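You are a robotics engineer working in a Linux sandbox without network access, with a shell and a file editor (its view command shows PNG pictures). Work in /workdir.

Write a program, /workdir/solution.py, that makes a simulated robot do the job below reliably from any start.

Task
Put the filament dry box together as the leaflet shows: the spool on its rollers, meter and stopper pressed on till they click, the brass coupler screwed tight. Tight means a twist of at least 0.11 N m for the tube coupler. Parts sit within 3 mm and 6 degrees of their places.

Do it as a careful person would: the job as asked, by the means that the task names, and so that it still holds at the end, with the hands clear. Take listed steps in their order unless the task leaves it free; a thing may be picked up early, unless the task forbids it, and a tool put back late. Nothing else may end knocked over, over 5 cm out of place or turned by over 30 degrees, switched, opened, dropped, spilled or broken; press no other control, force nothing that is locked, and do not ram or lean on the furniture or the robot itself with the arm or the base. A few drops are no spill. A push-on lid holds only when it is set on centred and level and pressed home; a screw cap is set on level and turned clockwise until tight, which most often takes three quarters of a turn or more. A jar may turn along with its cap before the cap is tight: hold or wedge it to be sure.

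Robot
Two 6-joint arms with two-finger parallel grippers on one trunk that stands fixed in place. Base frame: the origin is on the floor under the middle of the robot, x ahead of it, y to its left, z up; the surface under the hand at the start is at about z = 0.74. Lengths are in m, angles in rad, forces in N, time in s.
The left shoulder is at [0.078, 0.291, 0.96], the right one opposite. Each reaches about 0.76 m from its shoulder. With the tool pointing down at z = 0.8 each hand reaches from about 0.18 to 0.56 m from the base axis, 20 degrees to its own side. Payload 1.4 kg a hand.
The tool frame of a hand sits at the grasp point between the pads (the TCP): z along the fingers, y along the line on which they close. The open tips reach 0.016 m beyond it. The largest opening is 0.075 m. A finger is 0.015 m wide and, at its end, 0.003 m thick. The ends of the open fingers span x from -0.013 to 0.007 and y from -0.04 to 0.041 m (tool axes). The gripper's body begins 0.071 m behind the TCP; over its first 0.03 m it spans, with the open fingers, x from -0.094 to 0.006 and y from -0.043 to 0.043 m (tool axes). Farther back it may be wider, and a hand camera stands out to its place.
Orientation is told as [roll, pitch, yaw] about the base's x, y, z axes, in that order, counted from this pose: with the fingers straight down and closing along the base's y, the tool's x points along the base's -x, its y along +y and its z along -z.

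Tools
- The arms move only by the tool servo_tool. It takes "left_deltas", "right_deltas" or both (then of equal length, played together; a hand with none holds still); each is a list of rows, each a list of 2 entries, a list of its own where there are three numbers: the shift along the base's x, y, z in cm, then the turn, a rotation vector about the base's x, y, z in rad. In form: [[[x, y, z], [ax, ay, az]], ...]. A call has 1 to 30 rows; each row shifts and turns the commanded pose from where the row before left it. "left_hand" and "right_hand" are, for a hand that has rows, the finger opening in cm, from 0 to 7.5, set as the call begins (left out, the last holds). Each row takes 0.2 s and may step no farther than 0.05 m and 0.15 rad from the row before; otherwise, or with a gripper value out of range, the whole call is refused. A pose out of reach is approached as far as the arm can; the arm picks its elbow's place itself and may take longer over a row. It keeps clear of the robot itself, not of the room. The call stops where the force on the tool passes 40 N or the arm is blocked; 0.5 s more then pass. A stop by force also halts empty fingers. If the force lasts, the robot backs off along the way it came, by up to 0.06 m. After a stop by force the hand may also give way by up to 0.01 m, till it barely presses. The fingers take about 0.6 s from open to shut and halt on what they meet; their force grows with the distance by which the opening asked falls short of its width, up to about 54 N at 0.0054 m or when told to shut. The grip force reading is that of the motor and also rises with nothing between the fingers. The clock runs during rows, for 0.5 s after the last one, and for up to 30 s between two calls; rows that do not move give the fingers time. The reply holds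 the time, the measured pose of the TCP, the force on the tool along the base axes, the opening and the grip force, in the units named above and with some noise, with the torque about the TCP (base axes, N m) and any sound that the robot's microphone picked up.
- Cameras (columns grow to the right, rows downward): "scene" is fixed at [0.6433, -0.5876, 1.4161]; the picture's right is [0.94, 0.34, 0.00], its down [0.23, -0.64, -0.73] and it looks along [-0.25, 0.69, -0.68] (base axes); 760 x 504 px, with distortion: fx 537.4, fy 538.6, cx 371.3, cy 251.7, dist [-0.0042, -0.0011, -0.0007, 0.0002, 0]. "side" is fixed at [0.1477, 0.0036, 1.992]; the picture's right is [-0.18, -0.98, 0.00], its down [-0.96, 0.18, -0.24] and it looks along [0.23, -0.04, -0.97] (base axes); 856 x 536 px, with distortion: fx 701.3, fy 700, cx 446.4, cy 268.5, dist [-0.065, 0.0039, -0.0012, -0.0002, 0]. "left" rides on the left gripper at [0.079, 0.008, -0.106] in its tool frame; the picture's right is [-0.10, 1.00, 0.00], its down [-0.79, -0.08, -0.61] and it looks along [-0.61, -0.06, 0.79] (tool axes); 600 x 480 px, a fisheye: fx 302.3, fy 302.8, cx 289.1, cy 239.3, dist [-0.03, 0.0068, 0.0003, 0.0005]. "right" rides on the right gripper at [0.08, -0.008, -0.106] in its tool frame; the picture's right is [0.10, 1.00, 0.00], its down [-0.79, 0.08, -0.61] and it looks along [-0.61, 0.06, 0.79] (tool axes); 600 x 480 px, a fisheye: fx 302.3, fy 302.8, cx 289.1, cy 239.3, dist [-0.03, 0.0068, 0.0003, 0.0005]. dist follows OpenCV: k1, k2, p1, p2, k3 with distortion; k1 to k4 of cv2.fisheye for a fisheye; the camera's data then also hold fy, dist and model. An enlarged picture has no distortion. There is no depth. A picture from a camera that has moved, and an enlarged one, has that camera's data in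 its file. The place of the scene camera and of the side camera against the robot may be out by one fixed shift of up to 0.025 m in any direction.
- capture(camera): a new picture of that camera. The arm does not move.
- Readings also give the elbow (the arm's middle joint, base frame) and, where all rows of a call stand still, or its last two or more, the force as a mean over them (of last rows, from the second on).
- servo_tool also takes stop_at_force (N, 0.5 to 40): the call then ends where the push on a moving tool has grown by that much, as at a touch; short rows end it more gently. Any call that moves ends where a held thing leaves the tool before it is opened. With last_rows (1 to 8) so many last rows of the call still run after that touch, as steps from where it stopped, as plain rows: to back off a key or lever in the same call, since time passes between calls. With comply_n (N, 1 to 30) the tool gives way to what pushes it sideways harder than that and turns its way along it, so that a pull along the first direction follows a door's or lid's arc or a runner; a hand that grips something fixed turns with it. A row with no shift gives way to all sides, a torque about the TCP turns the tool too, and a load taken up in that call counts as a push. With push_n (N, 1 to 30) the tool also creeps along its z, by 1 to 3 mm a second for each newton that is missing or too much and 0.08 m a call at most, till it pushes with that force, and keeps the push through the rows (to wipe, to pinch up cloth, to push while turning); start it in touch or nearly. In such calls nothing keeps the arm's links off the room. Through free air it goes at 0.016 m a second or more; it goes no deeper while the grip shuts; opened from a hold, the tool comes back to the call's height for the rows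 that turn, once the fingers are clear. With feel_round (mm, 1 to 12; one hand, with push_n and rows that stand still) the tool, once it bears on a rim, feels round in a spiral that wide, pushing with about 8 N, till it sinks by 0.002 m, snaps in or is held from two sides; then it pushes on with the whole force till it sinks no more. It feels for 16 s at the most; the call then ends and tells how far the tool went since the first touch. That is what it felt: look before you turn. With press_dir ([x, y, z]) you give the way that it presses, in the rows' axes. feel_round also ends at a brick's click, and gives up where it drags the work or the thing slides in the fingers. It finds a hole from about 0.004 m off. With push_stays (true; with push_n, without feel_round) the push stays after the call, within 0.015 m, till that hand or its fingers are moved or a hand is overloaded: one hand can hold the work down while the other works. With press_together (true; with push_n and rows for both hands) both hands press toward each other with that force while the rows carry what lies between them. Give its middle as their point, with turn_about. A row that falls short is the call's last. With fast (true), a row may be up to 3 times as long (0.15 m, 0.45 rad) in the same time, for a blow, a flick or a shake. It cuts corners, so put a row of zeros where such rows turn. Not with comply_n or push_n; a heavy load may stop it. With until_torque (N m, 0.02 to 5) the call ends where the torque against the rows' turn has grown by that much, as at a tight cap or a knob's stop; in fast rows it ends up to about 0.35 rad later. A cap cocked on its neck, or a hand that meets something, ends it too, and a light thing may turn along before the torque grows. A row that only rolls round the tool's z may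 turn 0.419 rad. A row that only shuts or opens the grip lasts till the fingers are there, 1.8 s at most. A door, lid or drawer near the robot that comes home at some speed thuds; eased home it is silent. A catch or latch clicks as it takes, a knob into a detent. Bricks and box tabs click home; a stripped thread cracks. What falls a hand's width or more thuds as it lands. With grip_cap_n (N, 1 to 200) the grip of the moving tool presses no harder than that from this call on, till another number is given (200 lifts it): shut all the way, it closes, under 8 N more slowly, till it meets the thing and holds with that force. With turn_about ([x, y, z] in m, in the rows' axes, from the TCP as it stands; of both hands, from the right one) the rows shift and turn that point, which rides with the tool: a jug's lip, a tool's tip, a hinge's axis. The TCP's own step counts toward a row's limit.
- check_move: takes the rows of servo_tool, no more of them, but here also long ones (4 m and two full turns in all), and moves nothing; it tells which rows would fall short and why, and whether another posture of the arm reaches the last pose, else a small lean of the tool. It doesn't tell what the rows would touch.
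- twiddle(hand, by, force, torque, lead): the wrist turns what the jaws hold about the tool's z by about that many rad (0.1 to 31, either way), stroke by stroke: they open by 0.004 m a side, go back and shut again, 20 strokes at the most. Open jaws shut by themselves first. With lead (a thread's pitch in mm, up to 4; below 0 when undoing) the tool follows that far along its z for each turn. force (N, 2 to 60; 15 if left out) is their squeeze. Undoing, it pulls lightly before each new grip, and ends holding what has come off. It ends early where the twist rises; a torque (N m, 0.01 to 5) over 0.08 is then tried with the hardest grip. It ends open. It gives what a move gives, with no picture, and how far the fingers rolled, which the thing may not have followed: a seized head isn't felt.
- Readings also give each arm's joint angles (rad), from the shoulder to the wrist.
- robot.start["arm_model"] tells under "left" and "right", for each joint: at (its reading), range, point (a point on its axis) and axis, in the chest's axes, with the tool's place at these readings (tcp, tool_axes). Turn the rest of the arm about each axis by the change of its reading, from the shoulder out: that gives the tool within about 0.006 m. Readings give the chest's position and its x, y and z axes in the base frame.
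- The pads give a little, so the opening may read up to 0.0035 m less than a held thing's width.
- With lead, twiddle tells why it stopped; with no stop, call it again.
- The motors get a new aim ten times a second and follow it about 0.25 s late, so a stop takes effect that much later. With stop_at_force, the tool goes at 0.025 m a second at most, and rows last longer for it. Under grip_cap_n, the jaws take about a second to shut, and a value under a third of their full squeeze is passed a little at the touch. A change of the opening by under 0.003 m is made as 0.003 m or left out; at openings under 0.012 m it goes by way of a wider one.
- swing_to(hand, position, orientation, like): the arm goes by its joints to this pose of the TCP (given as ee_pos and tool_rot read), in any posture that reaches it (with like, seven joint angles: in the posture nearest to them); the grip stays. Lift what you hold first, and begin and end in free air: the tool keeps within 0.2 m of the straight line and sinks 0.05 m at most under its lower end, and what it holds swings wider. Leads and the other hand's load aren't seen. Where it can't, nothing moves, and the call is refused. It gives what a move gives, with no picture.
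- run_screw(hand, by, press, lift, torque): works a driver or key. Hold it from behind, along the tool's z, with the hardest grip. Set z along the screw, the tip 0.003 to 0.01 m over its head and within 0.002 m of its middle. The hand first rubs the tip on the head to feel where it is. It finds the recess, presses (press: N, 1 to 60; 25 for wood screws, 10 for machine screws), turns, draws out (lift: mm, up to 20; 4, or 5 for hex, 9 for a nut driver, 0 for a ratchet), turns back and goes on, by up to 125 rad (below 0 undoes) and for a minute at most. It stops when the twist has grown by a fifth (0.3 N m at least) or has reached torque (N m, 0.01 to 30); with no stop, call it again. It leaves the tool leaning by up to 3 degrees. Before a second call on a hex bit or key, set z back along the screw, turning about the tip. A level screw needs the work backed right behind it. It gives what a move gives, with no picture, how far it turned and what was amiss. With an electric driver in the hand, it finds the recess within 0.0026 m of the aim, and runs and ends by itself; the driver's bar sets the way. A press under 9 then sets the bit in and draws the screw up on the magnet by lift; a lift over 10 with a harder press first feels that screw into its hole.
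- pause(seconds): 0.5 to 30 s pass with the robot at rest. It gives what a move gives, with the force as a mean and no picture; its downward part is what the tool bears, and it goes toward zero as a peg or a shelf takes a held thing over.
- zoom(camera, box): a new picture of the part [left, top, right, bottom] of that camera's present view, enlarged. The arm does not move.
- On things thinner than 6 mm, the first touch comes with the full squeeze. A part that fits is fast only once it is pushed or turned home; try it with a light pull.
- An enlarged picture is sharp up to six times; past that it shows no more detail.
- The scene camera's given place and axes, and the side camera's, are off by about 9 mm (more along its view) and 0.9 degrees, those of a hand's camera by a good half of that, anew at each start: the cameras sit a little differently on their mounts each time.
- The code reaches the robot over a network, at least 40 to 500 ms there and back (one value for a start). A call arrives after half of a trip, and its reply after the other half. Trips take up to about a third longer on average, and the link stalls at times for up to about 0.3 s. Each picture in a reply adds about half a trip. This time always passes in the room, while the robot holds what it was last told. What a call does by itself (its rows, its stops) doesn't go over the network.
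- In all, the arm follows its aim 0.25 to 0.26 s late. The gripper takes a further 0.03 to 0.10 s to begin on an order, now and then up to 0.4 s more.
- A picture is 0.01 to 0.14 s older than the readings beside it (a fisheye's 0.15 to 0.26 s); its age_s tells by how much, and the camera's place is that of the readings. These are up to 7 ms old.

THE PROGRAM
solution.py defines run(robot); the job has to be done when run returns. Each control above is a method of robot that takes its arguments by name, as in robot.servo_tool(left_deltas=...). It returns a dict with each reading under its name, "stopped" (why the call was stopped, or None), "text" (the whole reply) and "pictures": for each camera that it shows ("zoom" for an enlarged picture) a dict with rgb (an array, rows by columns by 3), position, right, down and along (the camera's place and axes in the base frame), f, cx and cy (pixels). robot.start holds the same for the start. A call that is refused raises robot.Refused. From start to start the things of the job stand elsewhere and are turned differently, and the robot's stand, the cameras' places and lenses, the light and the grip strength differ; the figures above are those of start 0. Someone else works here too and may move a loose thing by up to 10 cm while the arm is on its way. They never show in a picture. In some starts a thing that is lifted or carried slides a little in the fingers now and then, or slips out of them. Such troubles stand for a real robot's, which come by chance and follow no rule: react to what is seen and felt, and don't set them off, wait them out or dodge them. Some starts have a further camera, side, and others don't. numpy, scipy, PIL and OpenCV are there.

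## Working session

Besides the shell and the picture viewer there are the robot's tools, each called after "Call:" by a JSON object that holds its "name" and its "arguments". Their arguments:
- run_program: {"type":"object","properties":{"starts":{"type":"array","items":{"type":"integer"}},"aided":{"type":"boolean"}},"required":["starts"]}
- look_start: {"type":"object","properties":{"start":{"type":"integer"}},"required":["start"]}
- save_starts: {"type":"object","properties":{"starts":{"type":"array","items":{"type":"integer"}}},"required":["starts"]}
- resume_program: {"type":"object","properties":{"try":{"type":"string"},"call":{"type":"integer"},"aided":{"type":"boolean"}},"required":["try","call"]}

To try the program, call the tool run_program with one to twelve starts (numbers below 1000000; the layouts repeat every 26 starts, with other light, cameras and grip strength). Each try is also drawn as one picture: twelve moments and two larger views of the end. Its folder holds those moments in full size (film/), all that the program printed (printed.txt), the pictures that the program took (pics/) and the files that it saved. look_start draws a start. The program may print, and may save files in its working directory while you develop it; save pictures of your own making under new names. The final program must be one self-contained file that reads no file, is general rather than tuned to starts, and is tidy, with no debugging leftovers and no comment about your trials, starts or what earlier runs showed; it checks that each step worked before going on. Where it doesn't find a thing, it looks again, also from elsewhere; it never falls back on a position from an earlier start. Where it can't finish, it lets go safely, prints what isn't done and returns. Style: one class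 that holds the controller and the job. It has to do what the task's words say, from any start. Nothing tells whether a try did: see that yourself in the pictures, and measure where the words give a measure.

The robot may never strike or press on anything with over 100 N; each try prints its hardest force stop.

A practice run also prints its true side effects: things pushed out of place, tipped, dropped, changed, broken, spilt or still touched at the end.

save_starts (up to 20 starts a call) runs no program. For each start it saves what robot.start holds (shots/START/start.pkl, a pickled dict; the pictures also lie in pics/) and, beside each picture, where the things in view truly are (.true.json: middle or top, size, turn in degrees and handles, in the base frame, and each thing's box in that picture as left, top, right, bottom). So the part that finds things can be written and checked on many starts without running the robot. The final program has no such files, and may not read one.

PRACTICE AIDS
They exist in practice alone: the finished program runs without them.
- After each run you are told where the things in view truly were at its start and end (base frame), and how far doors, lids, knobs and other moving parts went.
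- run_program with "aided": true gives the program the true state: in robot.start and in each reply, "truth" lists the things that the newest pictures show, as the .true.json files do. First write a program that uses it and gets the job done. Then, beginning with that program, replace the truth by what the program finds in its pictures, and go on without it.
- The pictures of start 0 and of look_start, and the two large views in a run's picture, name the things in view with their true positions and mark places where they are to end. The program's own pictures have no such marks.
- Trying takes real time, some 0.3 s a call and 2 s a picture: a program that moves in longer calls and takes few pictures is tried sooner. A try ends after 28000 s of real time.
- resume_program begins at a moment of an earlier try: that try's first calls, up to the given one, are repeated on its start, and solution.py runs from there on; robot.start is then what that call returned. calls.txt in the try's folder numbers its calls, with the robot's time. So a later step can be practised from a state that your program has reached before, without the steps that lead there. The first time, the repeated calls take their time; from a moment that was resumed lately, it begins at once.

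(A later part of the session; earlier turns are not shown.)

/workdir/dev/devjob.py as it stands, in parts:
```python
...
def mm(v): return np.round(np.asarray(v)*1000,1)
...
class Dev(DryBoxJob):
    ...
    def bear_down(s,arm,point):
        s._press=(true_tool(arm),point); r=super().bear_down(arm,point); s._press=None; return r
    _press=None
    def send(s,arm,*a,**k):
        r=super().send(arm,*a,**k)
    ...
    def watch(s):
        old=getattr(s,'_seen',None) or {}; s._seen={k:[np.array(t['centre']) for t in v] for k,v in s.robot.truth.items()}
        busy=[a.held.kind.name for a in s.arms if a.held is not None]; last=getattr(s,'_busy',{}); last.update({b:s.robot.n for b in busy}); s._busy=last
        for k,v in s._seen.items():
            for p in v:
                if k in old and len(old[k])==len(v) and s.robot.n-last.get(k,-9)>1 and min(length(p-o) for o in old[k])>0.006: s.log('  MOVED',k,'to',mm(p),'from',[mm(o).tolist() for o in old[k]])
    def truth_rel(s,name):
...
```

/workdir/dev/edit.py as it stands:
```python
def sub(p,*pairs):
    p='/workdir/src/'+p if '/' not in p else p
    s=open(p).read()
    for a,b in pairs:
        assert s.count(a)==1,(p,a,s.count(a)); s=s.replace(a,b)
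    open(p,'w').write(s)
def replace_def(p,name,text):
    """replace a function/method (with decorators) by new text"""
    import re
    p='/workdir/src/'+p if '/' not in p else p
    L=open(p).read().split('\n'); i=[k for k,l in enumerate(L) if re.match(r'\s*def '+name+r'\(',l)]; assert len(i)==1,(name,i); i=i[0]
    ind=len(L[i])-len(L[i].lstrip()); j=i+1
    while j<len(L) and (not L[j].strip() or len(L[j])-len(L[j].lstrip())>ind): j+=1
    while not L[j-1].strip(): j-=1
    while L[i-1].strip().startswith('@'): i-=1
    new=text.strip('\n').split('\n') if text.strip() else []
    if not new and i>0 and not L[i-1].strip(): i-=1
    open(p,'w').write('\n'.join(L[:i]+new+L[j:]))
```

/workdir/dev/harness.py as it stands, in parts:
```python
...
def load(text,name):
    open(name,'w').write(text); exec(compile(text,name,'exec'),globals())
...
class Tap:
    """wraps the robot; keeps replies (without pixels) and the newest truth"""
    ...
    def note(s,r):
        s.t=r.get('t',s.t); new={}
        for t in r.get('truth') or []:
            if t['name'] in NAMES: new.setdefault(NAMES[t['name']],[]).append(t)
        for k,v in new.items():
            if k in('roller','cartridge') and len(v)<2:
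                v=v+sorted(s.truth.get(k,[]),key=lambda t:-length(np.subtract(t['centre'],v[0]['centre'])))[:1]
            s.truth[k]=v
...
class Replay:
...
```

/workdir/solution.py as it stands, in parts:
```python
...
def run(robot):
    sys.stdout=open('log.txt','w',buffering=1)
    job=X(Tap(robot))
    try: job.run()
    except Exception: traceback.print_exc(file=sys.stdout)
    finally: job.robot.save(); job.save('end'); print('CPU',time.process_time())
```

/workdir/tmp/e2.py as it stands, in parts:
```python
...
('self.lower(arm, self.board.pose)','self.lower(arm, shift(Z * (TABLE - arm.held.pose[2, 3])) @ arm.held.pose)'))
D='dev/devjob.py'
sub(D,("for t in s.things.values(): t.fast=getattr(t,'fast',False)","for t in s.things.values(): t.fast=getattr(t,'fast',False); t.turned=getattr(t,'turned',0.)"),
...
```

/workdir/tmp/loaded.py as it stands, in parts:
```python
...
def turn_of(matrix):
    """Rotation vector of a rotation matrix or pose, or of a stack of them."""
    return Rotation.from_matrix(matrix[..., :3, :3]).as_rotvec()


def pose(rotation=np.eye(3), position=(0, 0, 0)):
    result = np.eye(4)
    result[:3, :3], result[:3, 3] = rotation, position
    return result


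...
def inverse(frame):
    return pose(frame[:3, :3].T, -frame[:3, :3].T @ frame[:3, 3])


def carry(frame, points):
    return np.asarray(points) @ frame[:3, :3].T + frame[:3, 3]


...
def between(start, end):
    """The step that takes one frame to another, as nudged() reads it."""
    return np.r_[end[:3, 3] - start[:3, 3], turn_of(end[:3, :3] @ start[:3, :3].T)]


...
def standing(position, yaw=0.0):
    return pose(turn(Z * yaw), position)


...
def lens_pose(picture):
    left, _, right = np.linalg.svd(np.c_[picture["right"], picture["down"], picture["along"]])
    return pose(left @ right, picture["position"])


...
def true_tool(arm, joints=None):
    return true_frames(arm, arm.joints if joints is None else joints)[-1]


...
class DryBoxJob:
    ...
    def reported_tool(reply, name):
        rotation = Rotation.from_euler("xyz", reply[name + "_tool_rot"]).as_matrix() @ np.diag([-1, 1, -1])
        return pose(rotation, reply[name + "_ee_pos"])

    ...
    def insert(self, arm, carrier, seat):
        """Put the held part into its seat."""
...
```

```bash
cd /workdir && sed -n '/^\[345 673s\] TAKE/,/^\[470 /p' runs/026_start10/log.txt | grep -vE "MOVED|settle" | cut -c1-190 | awk '/dip/{p=1} /TAKE/{p=0;print} p' | head -70
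```

```text
[345 673s] TAKE stopper right cost 1.74 width 17 tilt 50 to hood
[374 730s]   dip: off [-0.3  1.   1.5] rim 8.2
[375 731s]   lower: off [0.  0.7 0.4] F [0.1 0.7 2.5] 1 steps
[376 731s]   hold open 16.1 sup 0.65 seen 0.50 moved [ -0.1  -0.3  -0.8  16.9 -82.   29.5]
[377 731s]   refit hood sup 0.50 seen 0.14 moved [-0.2 -0.1 -1.2  0.4  1.1 -0.2]
[377 731s]   entered True [1.  2.6] 5.0deg [([-44.4, 21.0, 161.5], -178.0, 8)]
[378 734s]    press [-0.9 -0.2 -0.6] [-0.1 -2.4 -1.2] F [0.1 0.1 2.4] T [-10. -10.  50.] lead [-12.  20.  25. -17.   8.  16.]
[379 737s]    press [-1.4 -0.1 -2.3] [-1.4 -1.4 -3.5] F [-0.4  0.1  6. ] T [140. -10. -20.] lead [  -2.   39.   12.   15. -107.   -3.]
[380 740s]    press [-1.8  0.4 -4.1] [-6.1  1.1 -1.1] F [-1.5 -0.1 11.2] T [240.  20.   0.] lead [  -5.   72.   33.   13. -187.   -4.]
[381 743s]    press [-1.3 -0.9 -5.7] [-10.    1.8  -3.1] F [-1.8  0.1 18.1] T [200.  40. -50.] lead [  -5.  104.   55.    9. -265.   -4.]
[382 745s]    press [-1.9 -2.7 -8.3] [-12.8   1.2  -0.9] F [-2.  -0.4 24. ] T [150.  20. -90.] lead [  -2.  131.   70.    5. -326.    1.]
[383 748s]    press [ -3.6  -1.5 -14.5] [-15.9  12.5   4.1] F [-0.7 -0.5 27.8] T [310. -10. -10.] lead [  -4.  150.   92.   -8. -387.    7.]
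[384 750s]   !! ['stops so far: 1', 'stopped in row 6 (right hand): the arm was blocked (hand on something outside).']
Trying again: the right arm was stopped (stopped in row 6 (right hand): the arm was blocked (hand on something outside); the commanded pose is now the measured one).
[384 750s]   entered True [0.9 0.3] 4.2deg [([-45.3, 21.5, 160.5], -177.0, 6)]
[385 751s]    press [-0.6  1.  -1. ] [ 13.5 -20.4   5.8] F [-3.4 -0.6  2.2] T [  0. -60. -10.] lead [-1. -1. -4.  3. -1. -6.]
[386 752s]    press [-0.7  0.4 -1.2] [ 12.4 -19.    6.7] F [-2.7 -0.1  1.9] T [ 70. -60. -10.] lead [-0. -3. -2. -1.  0. -3.]
[387 755s]    press [ -1.7 -28.6  26.1] [3.9 3.4 4.5] F [-1.   0.7 -1.7] T [ 40.  10. -30.] lead [-11. -40. -33.  18.  10. -20.]
[388 755s]   refit hood sup 0.33 seen 0.07 moved [-1.1 -0.7  1.4 -0.  -1.8  1.9]
[388 755s]   refit stopper sup 0.63 seen 0.72 moved [  0.3  -1.2   2.4  68.4 -14.1   1.3]
[388 755s]   rate stopper [1.8 2.5] 0.3deg True False 0.00
[388 755s] TAKE stopper right cost 0.23 width 17 tilt 19 to hood
[408 792s] TAKE meter right cost 0.50 width 41 tilt 18 to hood
[439 841s]   dip: off [-0.1  0.2  5. ] rim 6.3
[441 844s]   lower: off [-0.9  1.5  1.6] F [-1.5 -0.8  3. ] 2 steps
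[442 844s]   hold open 39.5 sup 0.51 seen 0.65 moved [ 0.2 -0.1 -0.1  5.5 10.2  1.2]
[443 844s]   refit hood sup 0.54 seen 0.14 moved [ 0.1  0.1 -0.5  0.5  0.2  0.6]
[443 844s]   entered True [0.8 2.9] 0.9deg [([63.3, 1.6, 162.5], -179.0, 1)]
[444 847s]    press [-0.3  0.7 -0.7] [-5.8 -5.2 -7.5] F [-1.6 -1.1  3.2] T [-40. 150.  20.] lead [ 14.  54. -67.  50. -37.   6.]
[445 850s]    press [-0.6  0.2 -1.3] [-4.7 -2.2 -7. ] F [2.3 1.9 8.2] T [-150.  140.  -40.] lead [ 12.  57. -40.  93.  48.  -7.]
[446 852s]    press [-2.1 -0.1 -3.2] [-8.1  4.7 -6.3] F [-0.8 -1.4 12. ] T [-140.   60.  -10.] lead [ 12.  90. -20. 102.  99.  -6.]
[447 854s]    press [-2.6  0.4 -4.7] [-9.2  6.5 -7. ] F [-0.1  0.6 20. ] T [-110.  110.   10.] lead [ 12. 121.  11. 102. 150.  -8.]
[448 856s]    press [-4.  -0.7 -7.7] [-14.1  14.5  -6. ] F [-0.6 -1.  24.9] T [-130.  140.  -20.] lead [ 12. 146.  33.  97. 190.  -7.]
[449 858s]    press [ -4.9  -0.9 -13.3] [-16.3  18.3  -4.2] F [ 0.6  1.9 31.1] T [-460.  400.  -20.] lead [ 11. 170.  53.  94. 229.  -6.]
[450 860s]   !! ['stops so far: 2', 'stopped in row 4 (right hand): the arm was blocked (hand on something outside).']
Trying again: the right arm was stopped (stopped in row 4 (right hand): the arm was blocked (hand on something outside); the commanded pose is now the measured one).
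[450 860s]   entered True [0.9 2. ] 1.4deg [([63.3, 1.6, 162.5], -179.0, 1)]
[451 861s]    press [-3.  -2.4  4.6] [-27.1   5.2  -2.2] F [-3.5 -4.2 -0.6] T [ 40. -50. -30.] lead [  8.  -2. -20.  12. -18.  -6.]
[452 862s]    press [-3.4 -2.6  4.7] [-27.4   6.6  -2.6] F [-1.9 -2.5 -0.6] T [ 30. -10. -40.] lead [  8.  -1. -20.  10. -19.  -6.]
[453 865s]    press [-22.7   2.9  44.8] [-69.6  44.2   7. ] F [-3.3 -5.2 -1.6] T [40.  0. 20.] lead [ 11.   4. -31.  12. -18.  14.]
[454 865s]   refit hood sup 0.55 seen 0.11 moved [-0.8  0.2  0.5  0.3 -0.8  2.4]
[454 865s]   refit meter sup 0.50 seen 0.82 moved [   2.3    1.6   -5.1   10.   -15.  -108.9]
[454 865s]   rate meter [0.1 1.9] 6.3deg False False 0.00
[454 865s] TAKE meter right cost 0.58 width 41 tilt 21 to hood
```

```bash
cd /workdir && sed -n '/^\[388 755s\] TAKE/,/^\[643 /p' runs/026_start10/log.txt | grep -E "press|TAKE|!!|entered|dip|rate" | cut -c1-150 | sed -e 's/lead.*//' | awk 'NR<9 || NR>26' | head -64
```

```text
[388 755s] TAKE stopper right cost 0.23 width 17 tilt 19 to hood
[390 764s]    press [-1.9 -4.1 43. ] [ -397.  -1264.9  2229.6] F [ 2.1  0.4 -0.2] T [ 10.  40. -10.] 
[392 766s]    press [-2.6  2.1 16.2] [ -367.1 -1247.6  2250.1] F [-1.5 -0.9  0.2] T [ 30.  50. -30.] 
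[393 767s]    press [ 2.3  3.7 22.5] [ -384.8 -1267.3  2248. ] F [-4.2 -1.7 -1.7] T [ 30.  20. -70.] 
[394 769s]    press [ 2.6  4.  23.3] [ -391.1 -1260.9  2235.6] F [-3.5 -2.  -1.7] T [ 30. -10.  10.] 
[395 770s]    press [ 3.5  5.4 27.5] [ -389.3 -1272.4  2233.8] F [-2.9 -1.4 -1. ] T [-10. -30. -30.] 
[396 772s]    press [5.5 8.1 6.7] [ -348.6 -1241.6  2259.4] F [-4.8 -2.2 -1.3] T [ 60. -20.   0.] 
[398 775s]    press [ 5.7 11.4  4.7] [ -346.4 -1233.6  2253.6] F [-4.9 -2.7 -1.4] T [ 40. -40.  60.] 
[450 860s]   entered True [0.9 2. ] 1.4deg [([63.3, 1.6, 162.5], -179.0, 1)]
[451 861s]    press [-3.  -2.4  4.6] [-27.1   5.2  -2.2] F [-3.5 -4.2 -0.6] T [ 40. -50. -30.] 
[452 862s]    press [-3.4 -2.6  4.7] [-27.4   6.6  -2.6] F [-1.9 -2.5 -0.6] T [ 30. -10. -40.] 
[453 865s]    press [-22.7   2.9  44.8] [-69.6  44.2   7. ] F [-3.3 -5.2 -1.6] T [40.  0. 20.] 
[454 865s]   rate meter [0.1 1.9] 6.3deg False False 0.00
[454 865s] TAKE meter right cost 0.58 width 41 tilt 21 to hood
[455 867s]    press [-23.7   2.2  38.1] [ -71.7  -13.8 -116.1] F [-1.4 -2.9 -0.7] T [  0. 100.  50.] 
[457 870s]    press [-13.8   1.6  24.2] [ -35.3   -1.5 -115.7] F [3.2 4.7 1.1] T [-50.   0. -10.] 
[458 871s]    press [-9.9  6.3 20.3] [ -14.2  -17.  -120.6] F [3.2 4.5 0.8] T [-80.   0.  40.] 
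[459 872s]    press [-9.3  5.6 20.2] [ -12.7  -18.2 -124.9] F [1.4 2.7 0.2] T [-70. -20.  20.] 
[460 874s]    press [-1.   0.9  2.5] [  -7.5  -23.8 -125.3] F [2.7 4.6 0.8] T [ 10. 110. -60.] 
[462 876s]    press [-7.6 -3.1 -0.7] [ -24.4    7.1 -123.9] F [2.8 4.4 0.8] T [-20. -80.  50.] 
[463 878s]    press [-5.3 -4.3  0.9] [ -29.4   -7.8 -126.9] F [3.6 4.9 0.5] T [30. 60. 90.] 
[464 879s]    press [-5.  -4.2  1. ] [ -26.5  -10.  -130.6] F [2.9 4.  0.3] T [20. 70. 30.] 
[465 881s]    press [-1.5 -0.9  2.5] [  -9.4  -27.9 -130.7] F [3.2 4.3 0.3] T [20. 60. 40.] 
[466 883s]    press [-5.4 -5.9 27.6] [ -27.6  -11.6 -130.8] F [-0.3  0.  -2. ] T [70. 30. 40.] 
[468 886s]    press [-2.9 -3.3 23.2] [ -74.2 -118.3    1.7] F [3.6 4.4 0.4] T [ 40.  70. -50.] 
[471 889s]    press [-2.6 -2.8 15.6] [ -55.8 -136.3    5.3] F [3.1 4.8 0.6] T [ 10.  70. -30.] 
[474 892s]    press [ 1.  -0.7 14.5] [ -46.9 -155.9    1.2] F [2.6 4.3 0.3] T [ 20.  70. -60.] 
[475 893s]    press [ 1.4 -2.5 10.3] [ -51.4 -162.5    0.7] F [2.8 4.5 0.5] T [30. 40. 10.] 
[476 894s]    press [ 1.7 -2.5 10.4] [ -55.  -162.1    6.2] F [2.1 3.9 0. ] T [ 20.  80. -40.] 
[477 896s]    press [ 2.  -2.4 12.2] [ -52.2 -164.     7.4] F [ 2.   3.6 -0.6] T [-30. -40. -10.] 
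[478 897s]    press [ 2.3 -2.7 12.7] [ -53.4 -165.4    7.2] F [ 2.4  3.8 -0.4] T [ 10. -40. -70.] 
[481 900s]    press [ 1.4 -0.9 13.8] [ -39.9 -159.    12.7] F [2.2 4.2 0.2] T [-30.   0. -40.] 
[482 901s]    press [ 1.4 -1.4 12.6] [ -35.2 -151.9   12.1] F [ 2.2  3.8 -0. ] T [-30.  10. -20.] 
[485 904s]    press [ 0.6 -1.2  8.3] [ -37.5 -142.9   12.8] F [-1.1 -0.4  0.7] T [-60. -20. -30.] 
[485 904s]   dip: off [-0.8  1.1  5.6] rim 6.3
[486 906s]    press [ 2.2 -1.8  5.3] [ -31.  -156.5   -4.8] F [-0.7  0.3  1.6] T [-10. 100.  20.] 
[487 907s]    press [ 3.5 -1.4  4.5] [ -34.  -168.7   -3.9] F [-1.7  1.9  6.6] T [-60.  50. -60.] 
[489 907s]   entered False [3.1 5.5] 8.8deg [([59.5, -0.9, 165.5], -179.0, 9)]
[490 911s]    press [-1.1 -2.5 20.6] [-24.4 -14.6  -5.2] F [-3.7 -3.6 -1.3] T [ 10. -50. -60.] 
[493 914s]    press [ 1.  -6.   6.7] [-56.2 -48.   -8.4] F [1.  0.2 1.2] T [-10.  50.  30.] 
[494 915s]    press [-0.1 -1.6 10. ] [-71.1 -80.9  -4.6] F [-1.1 -1.6  0.7] T [10. 60. 70.] 
[495 916s]    press [ 1.3 -2.  10.1] [-71.6 -87.8 -10.2] F [-1.3 -1.9  0.6] T [10. 60. 40.] 
[496 918s]    press [ 2.3 -2.9  9.2] [-80.4 -92.8  -9.8] F [-1.2 -1.9  0.3] T [ 0. 40. 20.] 
[497 919s]    press [ 3.1 -3.6  9.7] [-85.1 -98.2 -12.6] F [-0.5 -1.8  0.1] T [-30. 100.  50.] 
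[500 922s]    press [ 2.8  0.9 11.6] [ -81.  -120.7  -14. ] F [ 0.6 -0.1  0.8] T [-10. 110.  60.] 
[501 923s]    press [ 2.5 -1.1 10.1] [ -86.6 -123.3  -23. ] F [1.  0.6 1.2] T [-40.  80.  80.] 
[502 925s]    press [ 1.9 -2.4  9.2] [ -90.7 -125.3  -24.2] F [2.8 3.5 0.2] T [ 20.  70. -10.] 
[503 926s]    press [ 2.  -2.3  9.4] [ -90.5 -125.3  -22.2] F [ 3.   3.8 -0.1] T [-20.  90. -30.] 
[504 927s]    press [ 1.6 -2.6 11.6] [ -86.7 -128.7  -13.2] F [3.  4.  0.1] T [  0.  80. -60.] 
[507 930s]    press [ 1.9 -0.1 10.9] [ -73.4 -131.6   -7.9] F [3.5 4.3 0.2] T [-50.  10. -10.] 
[508 931s]    press [ 2.4 -1.3 13.6] [ -75.3 -140.9   -9.8] F [ 3.7  4.4 -0.1] T [ 30.  70. -20.] 
[509 933s]    press [ 2.3 -1.8 12. ] [ -76.3 -142.6   -7.7] F [3.6 4.7 0.2] T [  0.  60. -20.] 
[512 936s]    press [ 2.  -2.8  4.7] [ -89.7 -137.3   -6.9] F [-0.8 -1.1  1.1] T [ 20.  40. -30.] 
[512 936s]   dip: off [-0.2 -0.   1.9] rim 6.3
[513 938s]    press [ 2.9 -1.6  5.8] [ -50.1 -159.7    0.9] F [1.3 4.5 2.2] T [-20. -30. -70.] 
[515 938s]   entered False [2.2 5. ] 7.8deg [([59.5, -0.9, 164.5], -179.0, 8)]
[516 941s]    press [-0.4 -3.2 19.5] [-35.3 -25.6   1. ] F [-4.1 -4.2 -1.3] T [ -20. -100.  -60.] 
[519 944s]    press [ 1.  -2.4 10. ] [-42.9 -12.2  -7.8] F [-3.6 -4.6 -1.4] T [70. 40. 50.] 
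[520 945s]    press [ 4.2 -1.2 12.5] [-42.5 -23.3 -12.2] F [-4.1 -3.9 -1.2] T [30. 40. 60.] 
[521 946s]    press [ 3.5 -1.6 12.2] [-77.3 -49.2 -18.5] F [-2.6 -3.9 -0.9] T [70. 10. 50.] 
[522 948s]    press [ 3.5 -0.9 14. ] [-86.  -64.1 -18. ] F [-1.3 -2.4 -0.2] T [50. 70. 80.] 
[523 949s]    press [ 3.4 -0.9 13.7] [-86.7 -63.6 -18.4] F [-0.7 -1.6  0.2] T [30. 50. 40.] 
[526 952s]    press [ 2.5 -1.4  9.8] [-101.8  -70.9  -28.7] F [-1.8 -2.6  0. ] T [20. 20. 50.] 
[527 953s]    press [ 2.2 -3.1 11.8] [-104.1  -76.7  -39.9] F [ 1.3  1.2 -0.6] T [60. 60. 80.] 
```

```bash
cd /workdir && for s in 5 6 7; do echo == $s; grep -B3 "heard: snap'\]" runs/026_start$s/log.txt | grep -E "press|snap" | cut -c1-120;  done; sed -n '/^\[489 819s\] TAKE/,/^\[593 /p' runs/026_start6/log.txt | grep -E "press|TAKE|!!|entered|dip|rate" | cut -c1-150 | sed -e 's/lead.*//'
```

```text
== 5
[575 846s]    press [-0.9  1.4 -3.3] [ 5.2 -1.9 -4.7] F [-3.1  2.1 10.6] T [-60. 100. -10.] lead [12. 75. 23. -7. 51. -4
[576 848s]    press [-0.2  2.3 -4.6] [ 5.9  0.2 -2.9] F [-0.9  0.6 17.5] T [  0.  80. -10.] lead [ 12. 102.  48. -22.  7
[577 850s]    press [-0.5  2.3 -6. ] [ 9.6  4.9 -2.7] F [-0.6  0.4 23.1] T [ 50. 100. -50.] lead [ 13. 118.  76. -42.  9
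[578 851s]   !! ['heard: snap']
[622 909s]    press [-2.2 -0.7 -2.2] [ 0.2  9.3 -2.3] F [-0.1  0.1 11.6] T [30. 40. 20.] lead [ 6. 80. 52. 90. 15.  6.]
[623 911s]    press [-4.4 -1.1 -5.1] [ 3.9 12.8 -5.2] F [ 0.  -0.  20.1] T [ 20. 130.   0.] lead [  9. 117.  78. 117.  2
[624 912s]    press [-5.7 -0.2 -8.2] [ 6.6 19.4 -4.2] F [-0.8  0.1 24.8] T [-10.  80. -50.] lead [ 10. 145. 106. 128.  2
[625 914s]   !! ['heard: snap']
== 6
[481 806s]    press [-1.1  0.  -1.9] [-1.9  3.4 -0.1] F [ 1.6  0.8 13.9] T [ 0. 20. 10.] lead [-1. 77. 34. 51.  9. -3.]
[482 808s]    press [-1.9 -1.1 -3.8] [ 0.1  3.7 -2.4] F [ 1.   0.4 20.9] T [ 10. -80. -30.] lead [  0. 115.  46.  71.  1
[483 810s]    press [-3.2 -1.5 -5.9] [-2.9  9.3 -2.1] F [-0.9 -0.4 23.7] T [  30. -180.    0.] lead [  0. 144.  64.  77.
[484 812s]   !! ['heard: snap']
[585 951s]    press [-0.6  0.4 -1.6] [ 1.7  4.3 -3.2] F [-0.4 -0.  10.5] T [ 10.  20. -30.] lead [ -1.  66.  22.   2.  5
[586 953s]    press [-0.5  0.4 -2.2] [ 1.7  4.3 -3.3] F [ 1.   0.3 18.8] T [ 0. 10.  0.] lead [ -1.  93.  45.  -7.  80. 
[587 954s]    press [-2.3  0.4 -4.4] [ 0.9 11.3 -1.1] F [ 0.3 -0.  23.3] T [-20.   0. -30.] lead [ -1. 114.  60. -15.  9
[588 956s]   !! ['heard: snap']
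== 7
[492 983s]    press [-1.  -0.3  0. ] [ 0.9 -2.6  0.9] F [-1.9 -0.4  5.3] T [ 20.  30. -20.] lead [-11.  43.   2.  -3.  2
[493 985s]    press [-2.5  0.5 -0.7] [1.7 2.6 4. ] F [ 2.5  3.1 10.2] T [ 0. 20. 10.] lead [-2. 45. 20. 24. 65.  3.]
[494 987s]    press [-3.2  0.4 -2. ] [-1.   4.   5.3] F [ 1.6  1.4 14.8] T [ 0.  0. 50.] lead [ -5.  82.  41.  38. 119. 
[495 989s]   !! ['heard: snap']
[560 1085s]    press [-2.4  0.4 -0.5] [-1.1  2.5  0.5] F [-0.8 -0.1  5.3] T [100. -40.   0.] lead [  2.  26.  35.  14. -
[561 1087s]    press [-4.4 -0.9 -2.9] [-6.1 14.1 -1.7] F [-0.4  0.2 11.1] T [-20. -90. -30.] lead [  3.  56.  58.  19. -
[562 1089s]    press [-4.8 -0.8 -4.2] [-6.1 14.1 -2.2] F [-0.7 -1.1 19.3] T [   0. -160.  -90.] lead [   4.   89.   87. 
[563 1091s]   !! ['heard: snap']
[489 819s] TAKE meter right cost 0.45 width 41 tilt 19 to hood
[534 882s]   dip: off [-0.6  0.2  3.5] rim 6.3
[537 884s]   entered False [3.1 5.7] 6.6deg [([65.0, 2.1, 166.5], 180.0, 7)]
[557 906s]   dip: off [0.9 1.5 6.4] rim 6.3
[561 909s]   entered True [0.6 1.6] 7.6deg [([63.0, 1.1, 161.5], 181.0, 7)]
[562 911s]    press [0.4 1.4 0.3] [-1.9 -1.4  1. ] F [-0.7  4.5  8. ] T [140. 150. -30.] 
[563 914s]    press [-0.8  2.  -0.6] [-0.1  4.1  0.7] F [-1.7 -0.6  6.7] T [-10.  40.  40.] 
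[564 916s]    press [-0.8  3.2 -2.2] [2.5 5.6 4.5] F [-0.9 -1.6 11.8] T [-10.  40. -10.] 
[565 919s]    press [-1.   2.5 -3.3] [ 4.7 10.7  2. ] F [ 0.5  0.1 19.2] T [ 50. 180. -10.] 
[566 921s]    press [-3.   2.4 -5.8] [ 2.2 16.7  4.9] F [ 1.5  0.7 24.7] T [ 10. 280. -20.] 
[567 923s]    press [ -3.8   2.6 -10.5] [-1.9 26.7  5.1] F [ 1.5  1.2 30.9] T [-30. 360. -20.] 
[568 925s]    press [ -3.5   2.  -11.7] [-0.9 24.1  8.5] F [ 0.6  1.9 36.7] T [ 40. 460.   0.] 
[569 927s]    press [ 1.1 -0.9 -0.2] [ -7.7 -14.5   5.9] F [-3.3 -0.7  3.9] T [ 40.  50. -10.] 
[573 932s]   rate meter [0.4 2.4] 5.2deg True False 0.00
[573 932s] TAKE meter right cost 0.01 width 41 tilt 4 to hood
[583 947s]    press [-0.1  0.   0. ] [-0.  0.  0.] F [-3.9 -1.5  0. ] T [50. 10. 10.] 
[584 949s]    press [-0.1  0.5 -0.7] [ 0.8 -0.1 -3. ] F [0.8 0.5 5.4] T [-40. -30.   0.] 
[585 951s]    press [-0.6  0.4 -1.6] [ 1.7  4.3 -3.2] F [-0.4 -0.  10.5] T [ 10.  20. -30.] 
[586 953s]    press [-0.5  0.4 -2.2] [ 1.7  4.3 -3.3] F [ 1.   0.3 18.8] T [ 0. 10.  0.] 
[587 954s]    press [-2.3  0.4 -4.4] [ 0.9 11.3 -1.1] F [ 0.3 -0.  23.3] T [-20.   0. -30.] 
[588 956s]   !! ['heard: snap']
[588 956s]    press [-3.   1.2 -7.9] [ 0.  14.2  2.2] F [ 1.3  0.3 28.5] T [ 10. 120.   0.] 
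[589 958s]    press [ 0.1  0.1 -1.3] [-3.6 -6.4  0.6] F [-3.5 -0.3  0.5] T [  0. -20. -10.] 
```

```bash
cd /workdir && python3 - <<'E'
import sys; sys.path.insert(0,'dev')
from edit import *
sub('dev/devjob.py',
("s._press=(true_tool(arm),point); r=super().bear_down(arm,point); s._press=None; return r",
"""s._press=(true_tool(arm),point)
        try: return super().bear_down(arm,point)
        finally: s._press=None"""),
("        for k,v in s._seen.items():\n","        for k,v in s._seen.items():\n            if k in s.things and s.things[k].carrier is not None and k!='hood' or k+' 1' in s.things and s.things[k+' 2'].carrier is not None: continue\n"))
E
sed -n '/^\[345 578s\] TAKE/,/^\[583 /p' runs/026_start5/log.txt | grep -E "refit hood|entered|dip|hold|lower" | cut -c1-130 | awk 'NR<=34 || /entered|dip/'
```

```text
[355 596s]   hold open 16.0 sup 0.48 seen 0.49 moved [-0.4 -0.3 -0.   8.7 -2.3 -1.2]
[358 604s]   hold open 16.0 sup 0.52 seen 0.49 moved [ 0.2  0.   0.1 -4.2 53.7 -0.2]
[359 604s]   refit hood sup 0.59 seen 0.18 moved [-0.1  0.5 -1.6  4.8  0.9  0.5]
[361 606s]   hold open 16.0 sup 0.51 seen 0.49 moved [ 0.1  0.  -0.1  0.4 -0.9 -0.5]
[362 606s]   refit hood sup 0.59 seen 0.16 moved [ 1.  -0.7  1.3 -3.7 -0.7  1.4]
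[365 610s]   hold open 16.0 sup 0.52 seen 0.49 moved [-0.  -0.   0.1  0.1  0.4 -1.2]
[366 610s]   refit hood sup 0.58 seen 0.16 moved [ 0.   0.3  0.1  1.  -0.8 -0. ]
[369 613s]   hold open 16.0 sup 0.50 seen 0.49 moved [ 0.   0.  -0.1 -0.6 -0.5 -0.6]
[370 613s]   refit hood sup 0.57 seen 0.15 moved [ 0.3  0.1  0.  -0.1 -0.4 -1.1]
[376 620s]   hold open 16.0 sup 0.48 seen 0.49 moved [ 0.   0.  -0.  -0.  -0.6 -1. ]
[377 620s]   refit hood sup 0.58 seen 0.16 moved [ 0.1 -0.5  0.1 -1.  -0.3  1.1]
[382 626s]   hold open 16.0 sup 0.51 seen 0.49 moved [-0.  -0.   0.1 -0.1  0.6 -0.3]
[383 626s]   refit hood sup 0.61 seen 0.16 moved [-0.  -0.1  0.1 -0.1 -0.8 -1.6]
[386 629s]   hold open 16.0 sup 0.50 seen 0.50 moved [ 0.  -0.  -0.   0.3  0.1 -0.4]
[387 629s]   refit hood sup 0.60 seen 0.15 moved [-0.1  0.3 -0.1  1.2  0.2  1.1]
[390 634s]   dip: off [-0.1  1.3  7.6] rim 8.2
[392 637s]   lower: off [-0.4  0.6  6.9] F [-2.2  2.9  7.2] 2 steps
[393 637s]   hold open 16.0 sup 0.51 seen 0.50 moved [ 0.  -0.  -0.   1.9 -2.4 -1.4]
[394 637s]   refit hood sup 0.60 seen 0.15 moved [-0.6 -0.3 -2.1  1.1  0.1 -0.1]
[394 637s]   entered False [3.  8.9] 0.4deg [([-42.5, 22.5, 167.5], 93.0, 1)]
[396 639s]   hold open 16.0 sup 0.51 seen 0.49 moved [-0.   0.  -0.  -0.  -1.1 -0. ]
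[397 639s]   refit hood sup 0.62 seen 0.16 moved [-0.5  0.7  1.2  0.5  2.  -0.8]
[403 646s]   hold open 16.0 sup 0.51 seen 0.49 moved [ 0.   0.  -0.1 -1.4 -1.1  0.1]
[404 646s]   refit hood sup 0.60 seen 0.16 moved [ 0.1 -0.1 -0.1 -0.3 -0.1  0.4]
[406 648s]   hold open 16.0 sup 0.47 seen 0.50 moved [-0.1 -0.   0.2  0.   1.  -0.4]
[407 648s]   refit hood sup 0.61 seen 0.16 moved [-0.4  0.2 -0.   0.8  0.1 -0.6]
[411 653s]   hold open 16.0 sup 0.49 seen 0.49 moved [ 0.1 -0.  -0.1  0.8 -0.1 -0.3]
[412 653s]   refit hood sup 0.58 seen 0.16 moved [ 0.   0.1 -0.3 -0.2  1.  -0.1]
[416 658s]   hold open 16.0 sup 0.48 seen 0.50 moved [ 0.   0.  -0.   0.2  0.1 -0.6]
[417 658s]   refit hood sup 0.56 seen 0.16 moved [-0.2 -0.  -0.   0.1  0.7  1.2]
[423 665s]   hold open 16.0 sup 0.48 seen 0.49 moved [-0.1 -0.   0.1 -0.4  0.1 -0.7]
[424 665s]   refit hood sup 0.56 seen 0.18 moved [-0.2  0.5 -0.   0.9  0.4 -0.9]
[430 674s]   dip: off [ 1.  -1.5  9. ] rim 8.2
[432 677s]   lower: off [ 1.8 -0.8  8.2] F [ 1.5 -2.8 10.1] 2 steps
[434 677s]   entered False [3.4 9.1] 0.7deg [([-41.7, 21.3, 167.5], 93.0, 1)]
[469 712s]   dip: off [ 0.4 -0.7  9.1] rim 8.2
[473 715s]   entered False [2.8 9. ] 0.5deg [([-42.7, 21.5, 167.5], 93.0, 1)]
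[509 751s]   dip: off [ 0.1 -2.2  8.5] rim 8.2
[512 753s]   entered False [3.1 9.1] 0.9deg [([-41.9, 20.4, 167.5], 93.0, 1)]
[513 755s]   entered False [ 0.7 20.3] 0.2deg [([-41.7, 21.3, 179.5], 93.0, 1)]
[568 837s]   dip: off [1.4 0.3 8.5] rim 8.2
[572 840s]   entered True [0.7 1. ] 0.7deg [([-45.8, 21.1, 160.5], -27.0, 1)]
```

```bash
cd /workdir && cat > tmp/t1.py <<'E'
import sys; sys.path.insert(0,'/workdir/dev')
from devjob import *
d=pickle.load(open(sys.argv[1]+'/tape.pkl','rb')); name=sys.argv[2]; a,b=map(int,sys.argv[3:5]); hand=sys.argv[5]
tap=Tap(Record(start=d['start'],Refused=None))
for i,(n,k,r) in enumerate(d['log'],1):
    if isinstance(r,str): continue
    tap.note(r)
    if a<=i<=b:
        T=tap.truth; h=T['hood'][0]; H=standing(np.array(h['centre']),h['yaw']*DEG); seat=carry(H,SEATS[name][1][0][:3,3]*[1,1,0])
        o=mm(np.array(T[name][0]['centre'])-seat)
        if n=='servo_tool': print(i,n[:5],o,'hood',h['centre'],h['yaw'],'ee',mm(r[hand+'_ee_pos']),len(k[hand+'_deltas']))
        else: print(i,n[:5],o,'cam',mm(list(r['pictures'].values())[0]['position']))
E
python3 tmp/t1.py runs/026_start5 stopper 378 398 left
```

```text
378 servo [ 2.6 -1.  78. ] hood [0.46, 0.034, 0.837] -168.0 ee [410.9  37.  934.1] 3
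379 servo [ 1.6  2.  78. ] hood [0.46, 0.034, 0.837] -168.0 ee [410.3  40.7 933.8] 3
380 servo [ 2.6  2.  78. ] hood [0.46, 0.034, 0.837] -168.0 ee [410.6  39.3 933.8] 3
381 servo [ 3.6  0.  77. ] hood [0.46, 0.034, 0.837] -168.0 ee [411.1  37.5 933.5] 3
382 zoom [ 2.6  0.  77. ] cam [ 453.9  114.3 1033.1]
383 zoom [ 2.6  0.  77. ] cam [ 453.8  114.3 1033.1]
384 servo [ 1.6  0.  78. ] hood [0.46, 0.034, 0.837] -168.0 ee [409.7  37.9 934. ] 3
385 servo [ 2.6  1.  78. ] hood [0.46, 0.034, 0.837] -168.0 ee [410.8  39.6 934.1] 3
386 zoom [ 2.6  1.  78. ] cam [ 454.2  115.  1034.2]
387 zoom [ 2.6  1.  78. ] cam [ 454.2  115.  1034.3]
388 servo [ 0.6  1.  79. ] hood [0.46, 0.034, 0.837] -168.0 ee [408.7  39.2 934.7] 3
389 servo [ 3.6  1.  78. ] hood [0.46, 0.034, 0.837] -168.0 ee [411.4  39.9 934.8] 3
390 servo [ 2.6  2.  76. ] hood [0.46, 0.034, 0.837] -168.0 ee [410.8  40.3 930. ] 4
391 servo [ 2.4  1.2 76. ] hood [0.46, 0.034, 0.837] -169.0 ee [408.9  37.5 929.7] 4
392 servo [ 2.4  1.2 76. ] hood [0.46, 0.034, 0.837] -169.0 ee [408.5  36.8 929.2] 4
393 zoom [ 2.4  1.2 76. ] cam [ 451.1  111.6 1030.6]
394 zoom [ 2.4  1.2 76. ] cam [ 451.1  111.5 1030.7]
395 servo [ 2.4  0.2 81. ] hood [0.46, 0.034, 0.837] -169.0 ee [407.9  36.9 936.2] 4
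396 zoom [ 2.4  0.2 81. ] cam [ 451.2  110.9 1037.9]
397 zoom [ 2.4  0.2 81. ] cam [ 451.2  110.9 1037.9]
398 servo [-0.6 -1.8 80. ] hood [0.46, 0.034, 0.837] -169.0 ee [405.6  34.7 934.6] 3
```

```bash
cd /workdir && cat tmp/g1.py | head -20; cat > tmp/r1.py <<'E'
import sys,io,contextlib; sys.path.insert(0,'/workdir/dev')
from devjob import *
os.chdir('/workdir/tmp')
class X(Dev):
    def shot(s,*a): pass
    def log(s,*a):
        if 380<=s.robot.n<=398:
            arm=s.arms[0]; th=s.things['stopper']; h=s.things['hood']
            print(s.robot.n,str(a[0])[:14],a[1] if a[0]=='  refit' else '','rel',mm(th.pose[:3,3]-(h.pose@SEATS['stopper'][1][0])[:3,3]),'stop',mm(th.pose[:3,3]),'hood',mm(h.pose[:3,3]),'lag',mm(arm.command-arm.reading).round(),file=sys.stderr)
job=X(Tap(Replay('/workdir/runs/026_start5',399)))
with contextlib.redirect_stdout(io.StringIO()):
    try: job.run()
    except Done as e: print(e,file=sys.stderr)
E
time python3 tmp/r1.py
```

```text
import sys; sys.path.insert(0,'/workdir/dev')
from devjob import *
import copy
out=open(f'/workdir/tmp/g1_{sys.argv[2]}.txt','w',buffering=1); rng=np.random.default_rng(1)
class X(Dev):
    def shot(s,*a): pass
    def log(s,*a): pass
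    def refit(s,thing,view,spread=(0.003,0.04)):
        st=copy.deepcopy(s.random.bit_generator.state); row=[]
        if thing.kind.size>0.1:
            wide=(0.005,min(0.1,0.006/thing.kind.size))
            for d in (0.03,0.06):
                f=s.best_fit(thing,view,shift(turn(Z*rng.uniform(0,7))@X_*d)@thing.pose,np.diag(np.repeat(spread,3)),np.diag(np.repeat(wide,3))); row.append(f'{f.support:.2f}/{f.seen:.2f}')
        s.random.bit_generator.state=st
        r=super().refit(thing,view,spread); f=LAST[0]
        if row: print(s.robot.n,thing.name,[a.held.name for a in s.arms if a.held],f'{f.support:.2f}/{f.seen:.2f}','gone:',*row,file=out)
        return r
X_=np.eye(3)[0]
job=X(Tap(Replay(sys.argv[1])))
try: job.run()381   settle  rel [ 0.5 -1.  11.2] stop [408.6  49.6 914.2] hood [455.   38.  752.2] lag [  8. -31.  13. -14. -10.  -8.]
382   hold  rel [ 3.  -0.8 10.6] stop [411.1  49.8 913.6] hood [455.   38.  752.2] lag [  4. -36.  20. -13. -11. -11.]
383   refit hood rel [ 3.1 -0.8 10.6] stop [411.   49.8 913.6] hood [454.9  37.9 752.3] lag [  5. -36.  20. -13. -11. -11.]
385   settle  rel [-0.2  0.6 11.6] stop [407.7  51.2 914.6] hood [454.9  37.9 752.3] lag [  8. -33.  15. -14.  20.  10.]
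386   hold  rel [ 2.3  0.7 10.9] stop [410.2  51.4 913.9] hood [454.9  37.9 752.3] lag [  4. -39.  23. -14.  19.   5.]
387   refit hood rel [ 2.4  0.6 11.1] stop [410.2  51.4 914. ] hood [454.8  38.2 752.2] lag [  4. -39.  23. -14.  19.   5.]
389   settle  rel [ 0.6  0.7 12.3] stop [408.5  51.4 915.3] hood [454.8  38.2 752.2] lag [  8. -30.  16. -18.  15. -12.]
390   dip: off  rel [-0.1  1.3  7.6] stop [407.7  52.  910.6] hood [454.8  38.2 752.2] lag [  8.  30.   9. -13.  15. -12.]
392   lower: off  rel [-0.4  0.6  6.9] stop [407.4  51.3 909.9] hood [454.8  38.2 752.2] lag [ -3.  55.  12. -28. -13.  12.]
393   hold  rel [2.1 1.1 6.7] stop [409.9  51.8 909.7] hood [454.8  38.2 752.2] lag [ -7.  48.  24. -31. -13.   9.]
394   refit hood rel [2.6 1.4 8.9] stop [409.9  51.7 909.8] hood [454.3  37.9 750.1] lag [ -7.  48.  24. -32. -13.   9.]
394   entered  rel [2.6 1.4 8.9] stop [409.9  51.7 909.8] hood [454.3  37.9 750.1] lag [ -7.  48.  24. -32. -13.   9.]
396   hold  rel [ 2.2  1.4 15.9] stop [409.5  51.7 916.8] hood [454.3  37.9 750.1] lag [ -8.  12. -10.  10. -14. -15.]
397   refit hood rel [ 2.4  0.8 14.7] stop [409.5  51.7 916.8] hood [453.7  38.6 751.3] lag [ -8.  12. -10.  10. -14. -15.]
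end of tape

real	2m16.390s
user	2m13.770s
sys	0m1.479s
```

```bash
cd /workdir && cat > tmp/t2.py <<'E'
import sys; sys.path.insert(0,'/workdir/dev')
from devjob import *
for f in sys.argv[1:]:
  d=pickle.load(open(f+'/tape.pkl','rb'))
  for hand in('left','right'):
    m0=inverse(DryBoxJob.reported_tool(d['start'],hand))@lens_pose(d['start']['pictures'][hand]); last=None; rows=[]
    for i,(n,k,r) in enumerate(d['log'],1):
        if isinstance(r,str): continue
        if n in('capture','zoom'):
            if k['camera']==hand and last is not None:
                m=inverse(last)@lens_pose(list(r['pictures'].values())[0]); rows.append(np.r_[i,mm(between(m0,m))])
        else: last=DryBoxJob.reported_tool(r,hand)
    rows=np.array(rows); print(f,hand,len(rows),'mount',mm(m0[:3,3]),'median',np.median(rows[:,1:],0),'mad',1.5*np.median(np.abs(rows[:,1:]-np.median(rows[:,1:],0)),0),'max',np.abs(rows[:,1:]).max(0))
    if f.endswith('t5') and hand=='left': print(rows[::14])
E
python3 tmp/t2.py runs/026_start* runs/025_start12
```

```text
runs/026_start10 left 35 mount [  79.8    7.2 -105.8] median [-0.7  0.9 -0.6  2.  -0.5  0.2] mad [0.3 0.6 0.3 2.1 1.  1.4] max [1.5 1.6 1.1 3.9 3.7 5. ]
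runs/026_start10 right 236 mount [  78.9   -8.3 -106.2] median [ 1.   0.3  0.   1.3 -2.   0.8] mad [0.6 0.6 0.3 2.2 1.3 0.9] max [ 2.7  1.5  2.4 11.3  6.5  5.9]
runs/026_start5 left 316 mount [  78.4    7.3 -106.3] median [ 0.6  1.4  0.4 -1.1  1.3  0.1] mad [0.8 0.8 0.3 0.8 0.9 0.8] max [1.9 2.4 2.  8.3 6.7 5.6]
[[  20.     0.8   -0.7   -0.    -0.6    2.2   -0.7]
 [ 150.    -1.1   -0.3   -0.2    0.8   -1.3   -0.1]
 [ 182.     0.2    1.7    0.5   -0.7    0.8    0.9]
 [ 224.     0.3    0.6    0.7    0.1    1.9    5.6]
 [ 284.     1.1   -0.7    0.3   -0.6    3.    -0.8]
 [ 312.     0.6    1.8    0.5   -0.7    0.2    0.4]
 [ 358.     1.1    2.2    0.4   -0.2    1.     0.7]
 [ 393.     1.3    1.9    0.2   -0.4    0.5   -0.7]
 [ 433.     1.     1.6   -0.2   -2.5    1.1   -0.3]
 [ 472.     1.3    1.7    0.1   -2.     1.4    0.5]
 [ 511.     1.1    1.9    0.3   -1.3    1.1    0.2]
 [ 546.     0.3   -0.7    0.2   -0.7    2.5   -0.9]
 [ 583.     0.6   -1.     0.3   -0.7    0.4    0.1]
 [ 618.     0.1    0.9    0.6    0.1    1.4    0.8]
 [ 661.     1.4    2.     0.2   -1.1    2.     1. ]
 [ 698.     1.4    1.7    0.3   -1.3    0.9   -0.4]
 [ 740.     1.9    1.8    0.3   -1.4    1.3    0.5]
 [ 788.     1.5    1.6   -0.1   -1.     0.9   -1.2]
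 [ 831.     0.1   -0.     0.4   -0.     0.2   -1.1]
 [ 877.    -0.     0.     0.4   -1.8    2.2   -0.5]
 [ 926.    -0.2    0.4    0.8   -0.9    1.2   -0.5]
 [ 973.    -0.4    0.2    0.5   -0.7    1.9   -0. ]
 [1018.     0.1    0.3    1.    -1.     0.5    0.1]]
runs/026_start5 right 62 mount [  79.5   -7.4 -105.9] median [ 0.  -0.9  0.2 -1.2  1.  -0.7] mad [0.3 0.7 0.3 1.  0.8 0.9] max [0.9 1.6 1.7 4.7 4.6 2.7]
runs/026_start6 left 12 mount [  80.1    6.8 -106. ] median [-0.1  0.8 -0.1 -0.6  1.6 -1.1] mad [1.  1.  0.7 1.2 0.5 0.8] max [1.8 1.5 0.8 2.9 2.1 2.2]
runs/026_start6 right 252 mount [  79.3   -8.5 -106.6] median [-0.1  0.5  0.3  0.4 -0.4 -0.6] mad [0.8 0.7 0.3 1.1 0.9 0.8] max [1.6 1.3 1.4 3.2 3.  3.2]
runs/026_start7 left 184 mount [  78.8    7.1 -106.1] median [ 0.5  0.6  0.2 -0.7 -0.2  0.6] mad [0.6 1.2 0.3 1.1 1.3 0.8] max [2.6 2.  1.3 4.2 7.7 5.2]
runs/026_start7 right 133 mount [  78.9   -7.6 -106.4] median [ 0.2 -0.5  0.3 -0.6 -1.2 -0.5] mad [0.5 0.8 0.2 1.2 0.9 0.9] max [1.6 1.2 1.7 3.8 5.5 4.2]
runs/025_start12 left 10 mount [  80.2    8.5 -106.1] median [-0.1  0.  -0.5  0.6  0.   0.7] mad [0.5 0.6 0.3 0.5 0.6 0.4] max [1.  1.6 0.8 1.2 1.  1.8]
runs/025_start12 right 180 mount [  80.4   -8.1 -106.3] median [-0.4  0.3 -0.2 -0.5  0.2  0.5] mad [0.6 0.6 0.2 0.8 0.9 0.9] max [1.9 1.5 1.6 7.4 4.4 4.4]
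```

```bash
cd /workdir && cat > tmp/t2.py <<'E'
import sys; sys.path.insert(0,'/workdir/dev')
from devjob import *
np.set_printoptions(precision=2)
for f in sys.argv[1:]:
  d=pickle.load(open(f+'/tape.pkl','rb'))
  for hand in('left','right'):
    last=None; T=[];C=[]
    for i,(n,k,r) in enumerate(d['log'],1):
        if isinstance(r,str): continue
        if n in('capture','zoom'):
            if k['camera']==hand and last is not None: T.append(last); C.append(lens_pose(list(r['pictures'].values())[0])); last=None
        else: last=DryBoxJob.reported_tool(r,hand)
    T=np.array(T);C=np.array(C); m0=inverse(DryBoxJob.reported_tool(d['start'],hand))@lens_pose(d['start']['pictures'][hand])
    A=np.concatenate([T[:,:3,:3],np.tile(np.eye(3),(len(T),1,1))],2).reshape(-1,6); out=[]
    for y in ((C-T@m0)[:,:3,3],turn_of(C@np.linalg.inv(T@m0))):
        x=np.linalg.lstsq(A,y.ravel(),rcond=None)[0]; res=(y.ravel()-A@x).reshape(-1,3); out+=['tool',x[:3]*1e3,'base',x[3:]*1e3,'mad',1500*np.median(np.abs(res),0)]
    print(f[-7:],hand[0],len(T),*out)
E
python3 tmp/t2.py runs/026_start* runs/025_start12
```

```text
start10 l 25 tool [-0.23  0.52 -0.72] base [-0.13 -0.92 -0.33] mad [0.18 0.11 0.13] tool [ 1.29 -0.9  -1.18] base [ 2.34  0.92 -0.39] mad [0.76 0.53 0.87]
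start10 r 155 tool [ 0.61  0.56 -0.18] base [ 0.61 -0.45 -0.11] mad [0.2  0.16 0.19] tool [ 1.48 -0.81  1.01] base [2.09 0.55 0.85] mad [0.82 0.67 0.9 ]
_start5 l 187 tool [ 1.05  0.52 -0.04] base [ 1.21 -0.55 -0.16] mad [0.19 0.19 0.18] tool [-0.9   1.63  0.54] base [-0.61 -0.47  0.48] mad [0.7  0.78 0.74]
_start5 r 40 tool [ 0.48 -0.51  0.02] base [0.67 0.63 0.01] mad [0.15 0.18 0.12] tool [-1.61  1.   -0.02] base [-0.9  -0.4   0.64] mad [0.66 0.57 0.94]
_start6 l 9 tool [-0.55  1.01 -0.5 ] base [-0.68 -1.   -0.38] mad [0.28 0.07 0.21] tool [-0.32  1.86 -2.63] base [ 0.2  -1.11 -1.58] mad [0.51 0.79 0.65]
_start6 r 160 tool [0.21 0.67 0.32] base [ 0.35 -0.76 -0.  ] mad [0.2  0.16 0.18] tool [ 0.25 -0.17 -1.12] base [-0.22 -0.89 -0.63] mad [0.66 0.77 0.74]
_start7 l 139 tool [ 0.74  0.68 -0.21] base [ 0.79 -0.54 -0.14] mad [0.16 0.21 0.2 ] tool [-0.96 -0.2   0.98] base [-0.92  0.58  0.11] mad [0.78 0.89 0.69]
_start7 r 110 tool [ 0.56 -0.28  0.1 ] base [ 0.6   0.41 -0.01] mad [0.2  0.17 0.18] tool [-0.66 -1.67 -0.17] base [-0.93  0.41  0.11] mad [0.62 0.68 0.74]
start12 l 8 tool [-0.83 -0.76  0.6 ] base [-0.98  0.94  0.55] mad [0.07 0.16 0.18] tool [ 0.19 -0.33  1.24] base [-0.12  0.48  0.4 ] mad [0.69 0.28 0.48]
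start12 r 116 tool [-0.93  0.3  -0.16] base [-0.71 -0.29 -0.14] mad [0.19 0.19 0.19] tool [-0.16  0.13  0.79] base [0.43 0.35 0.5 ] mad [0.81 0.86 0.79]
```

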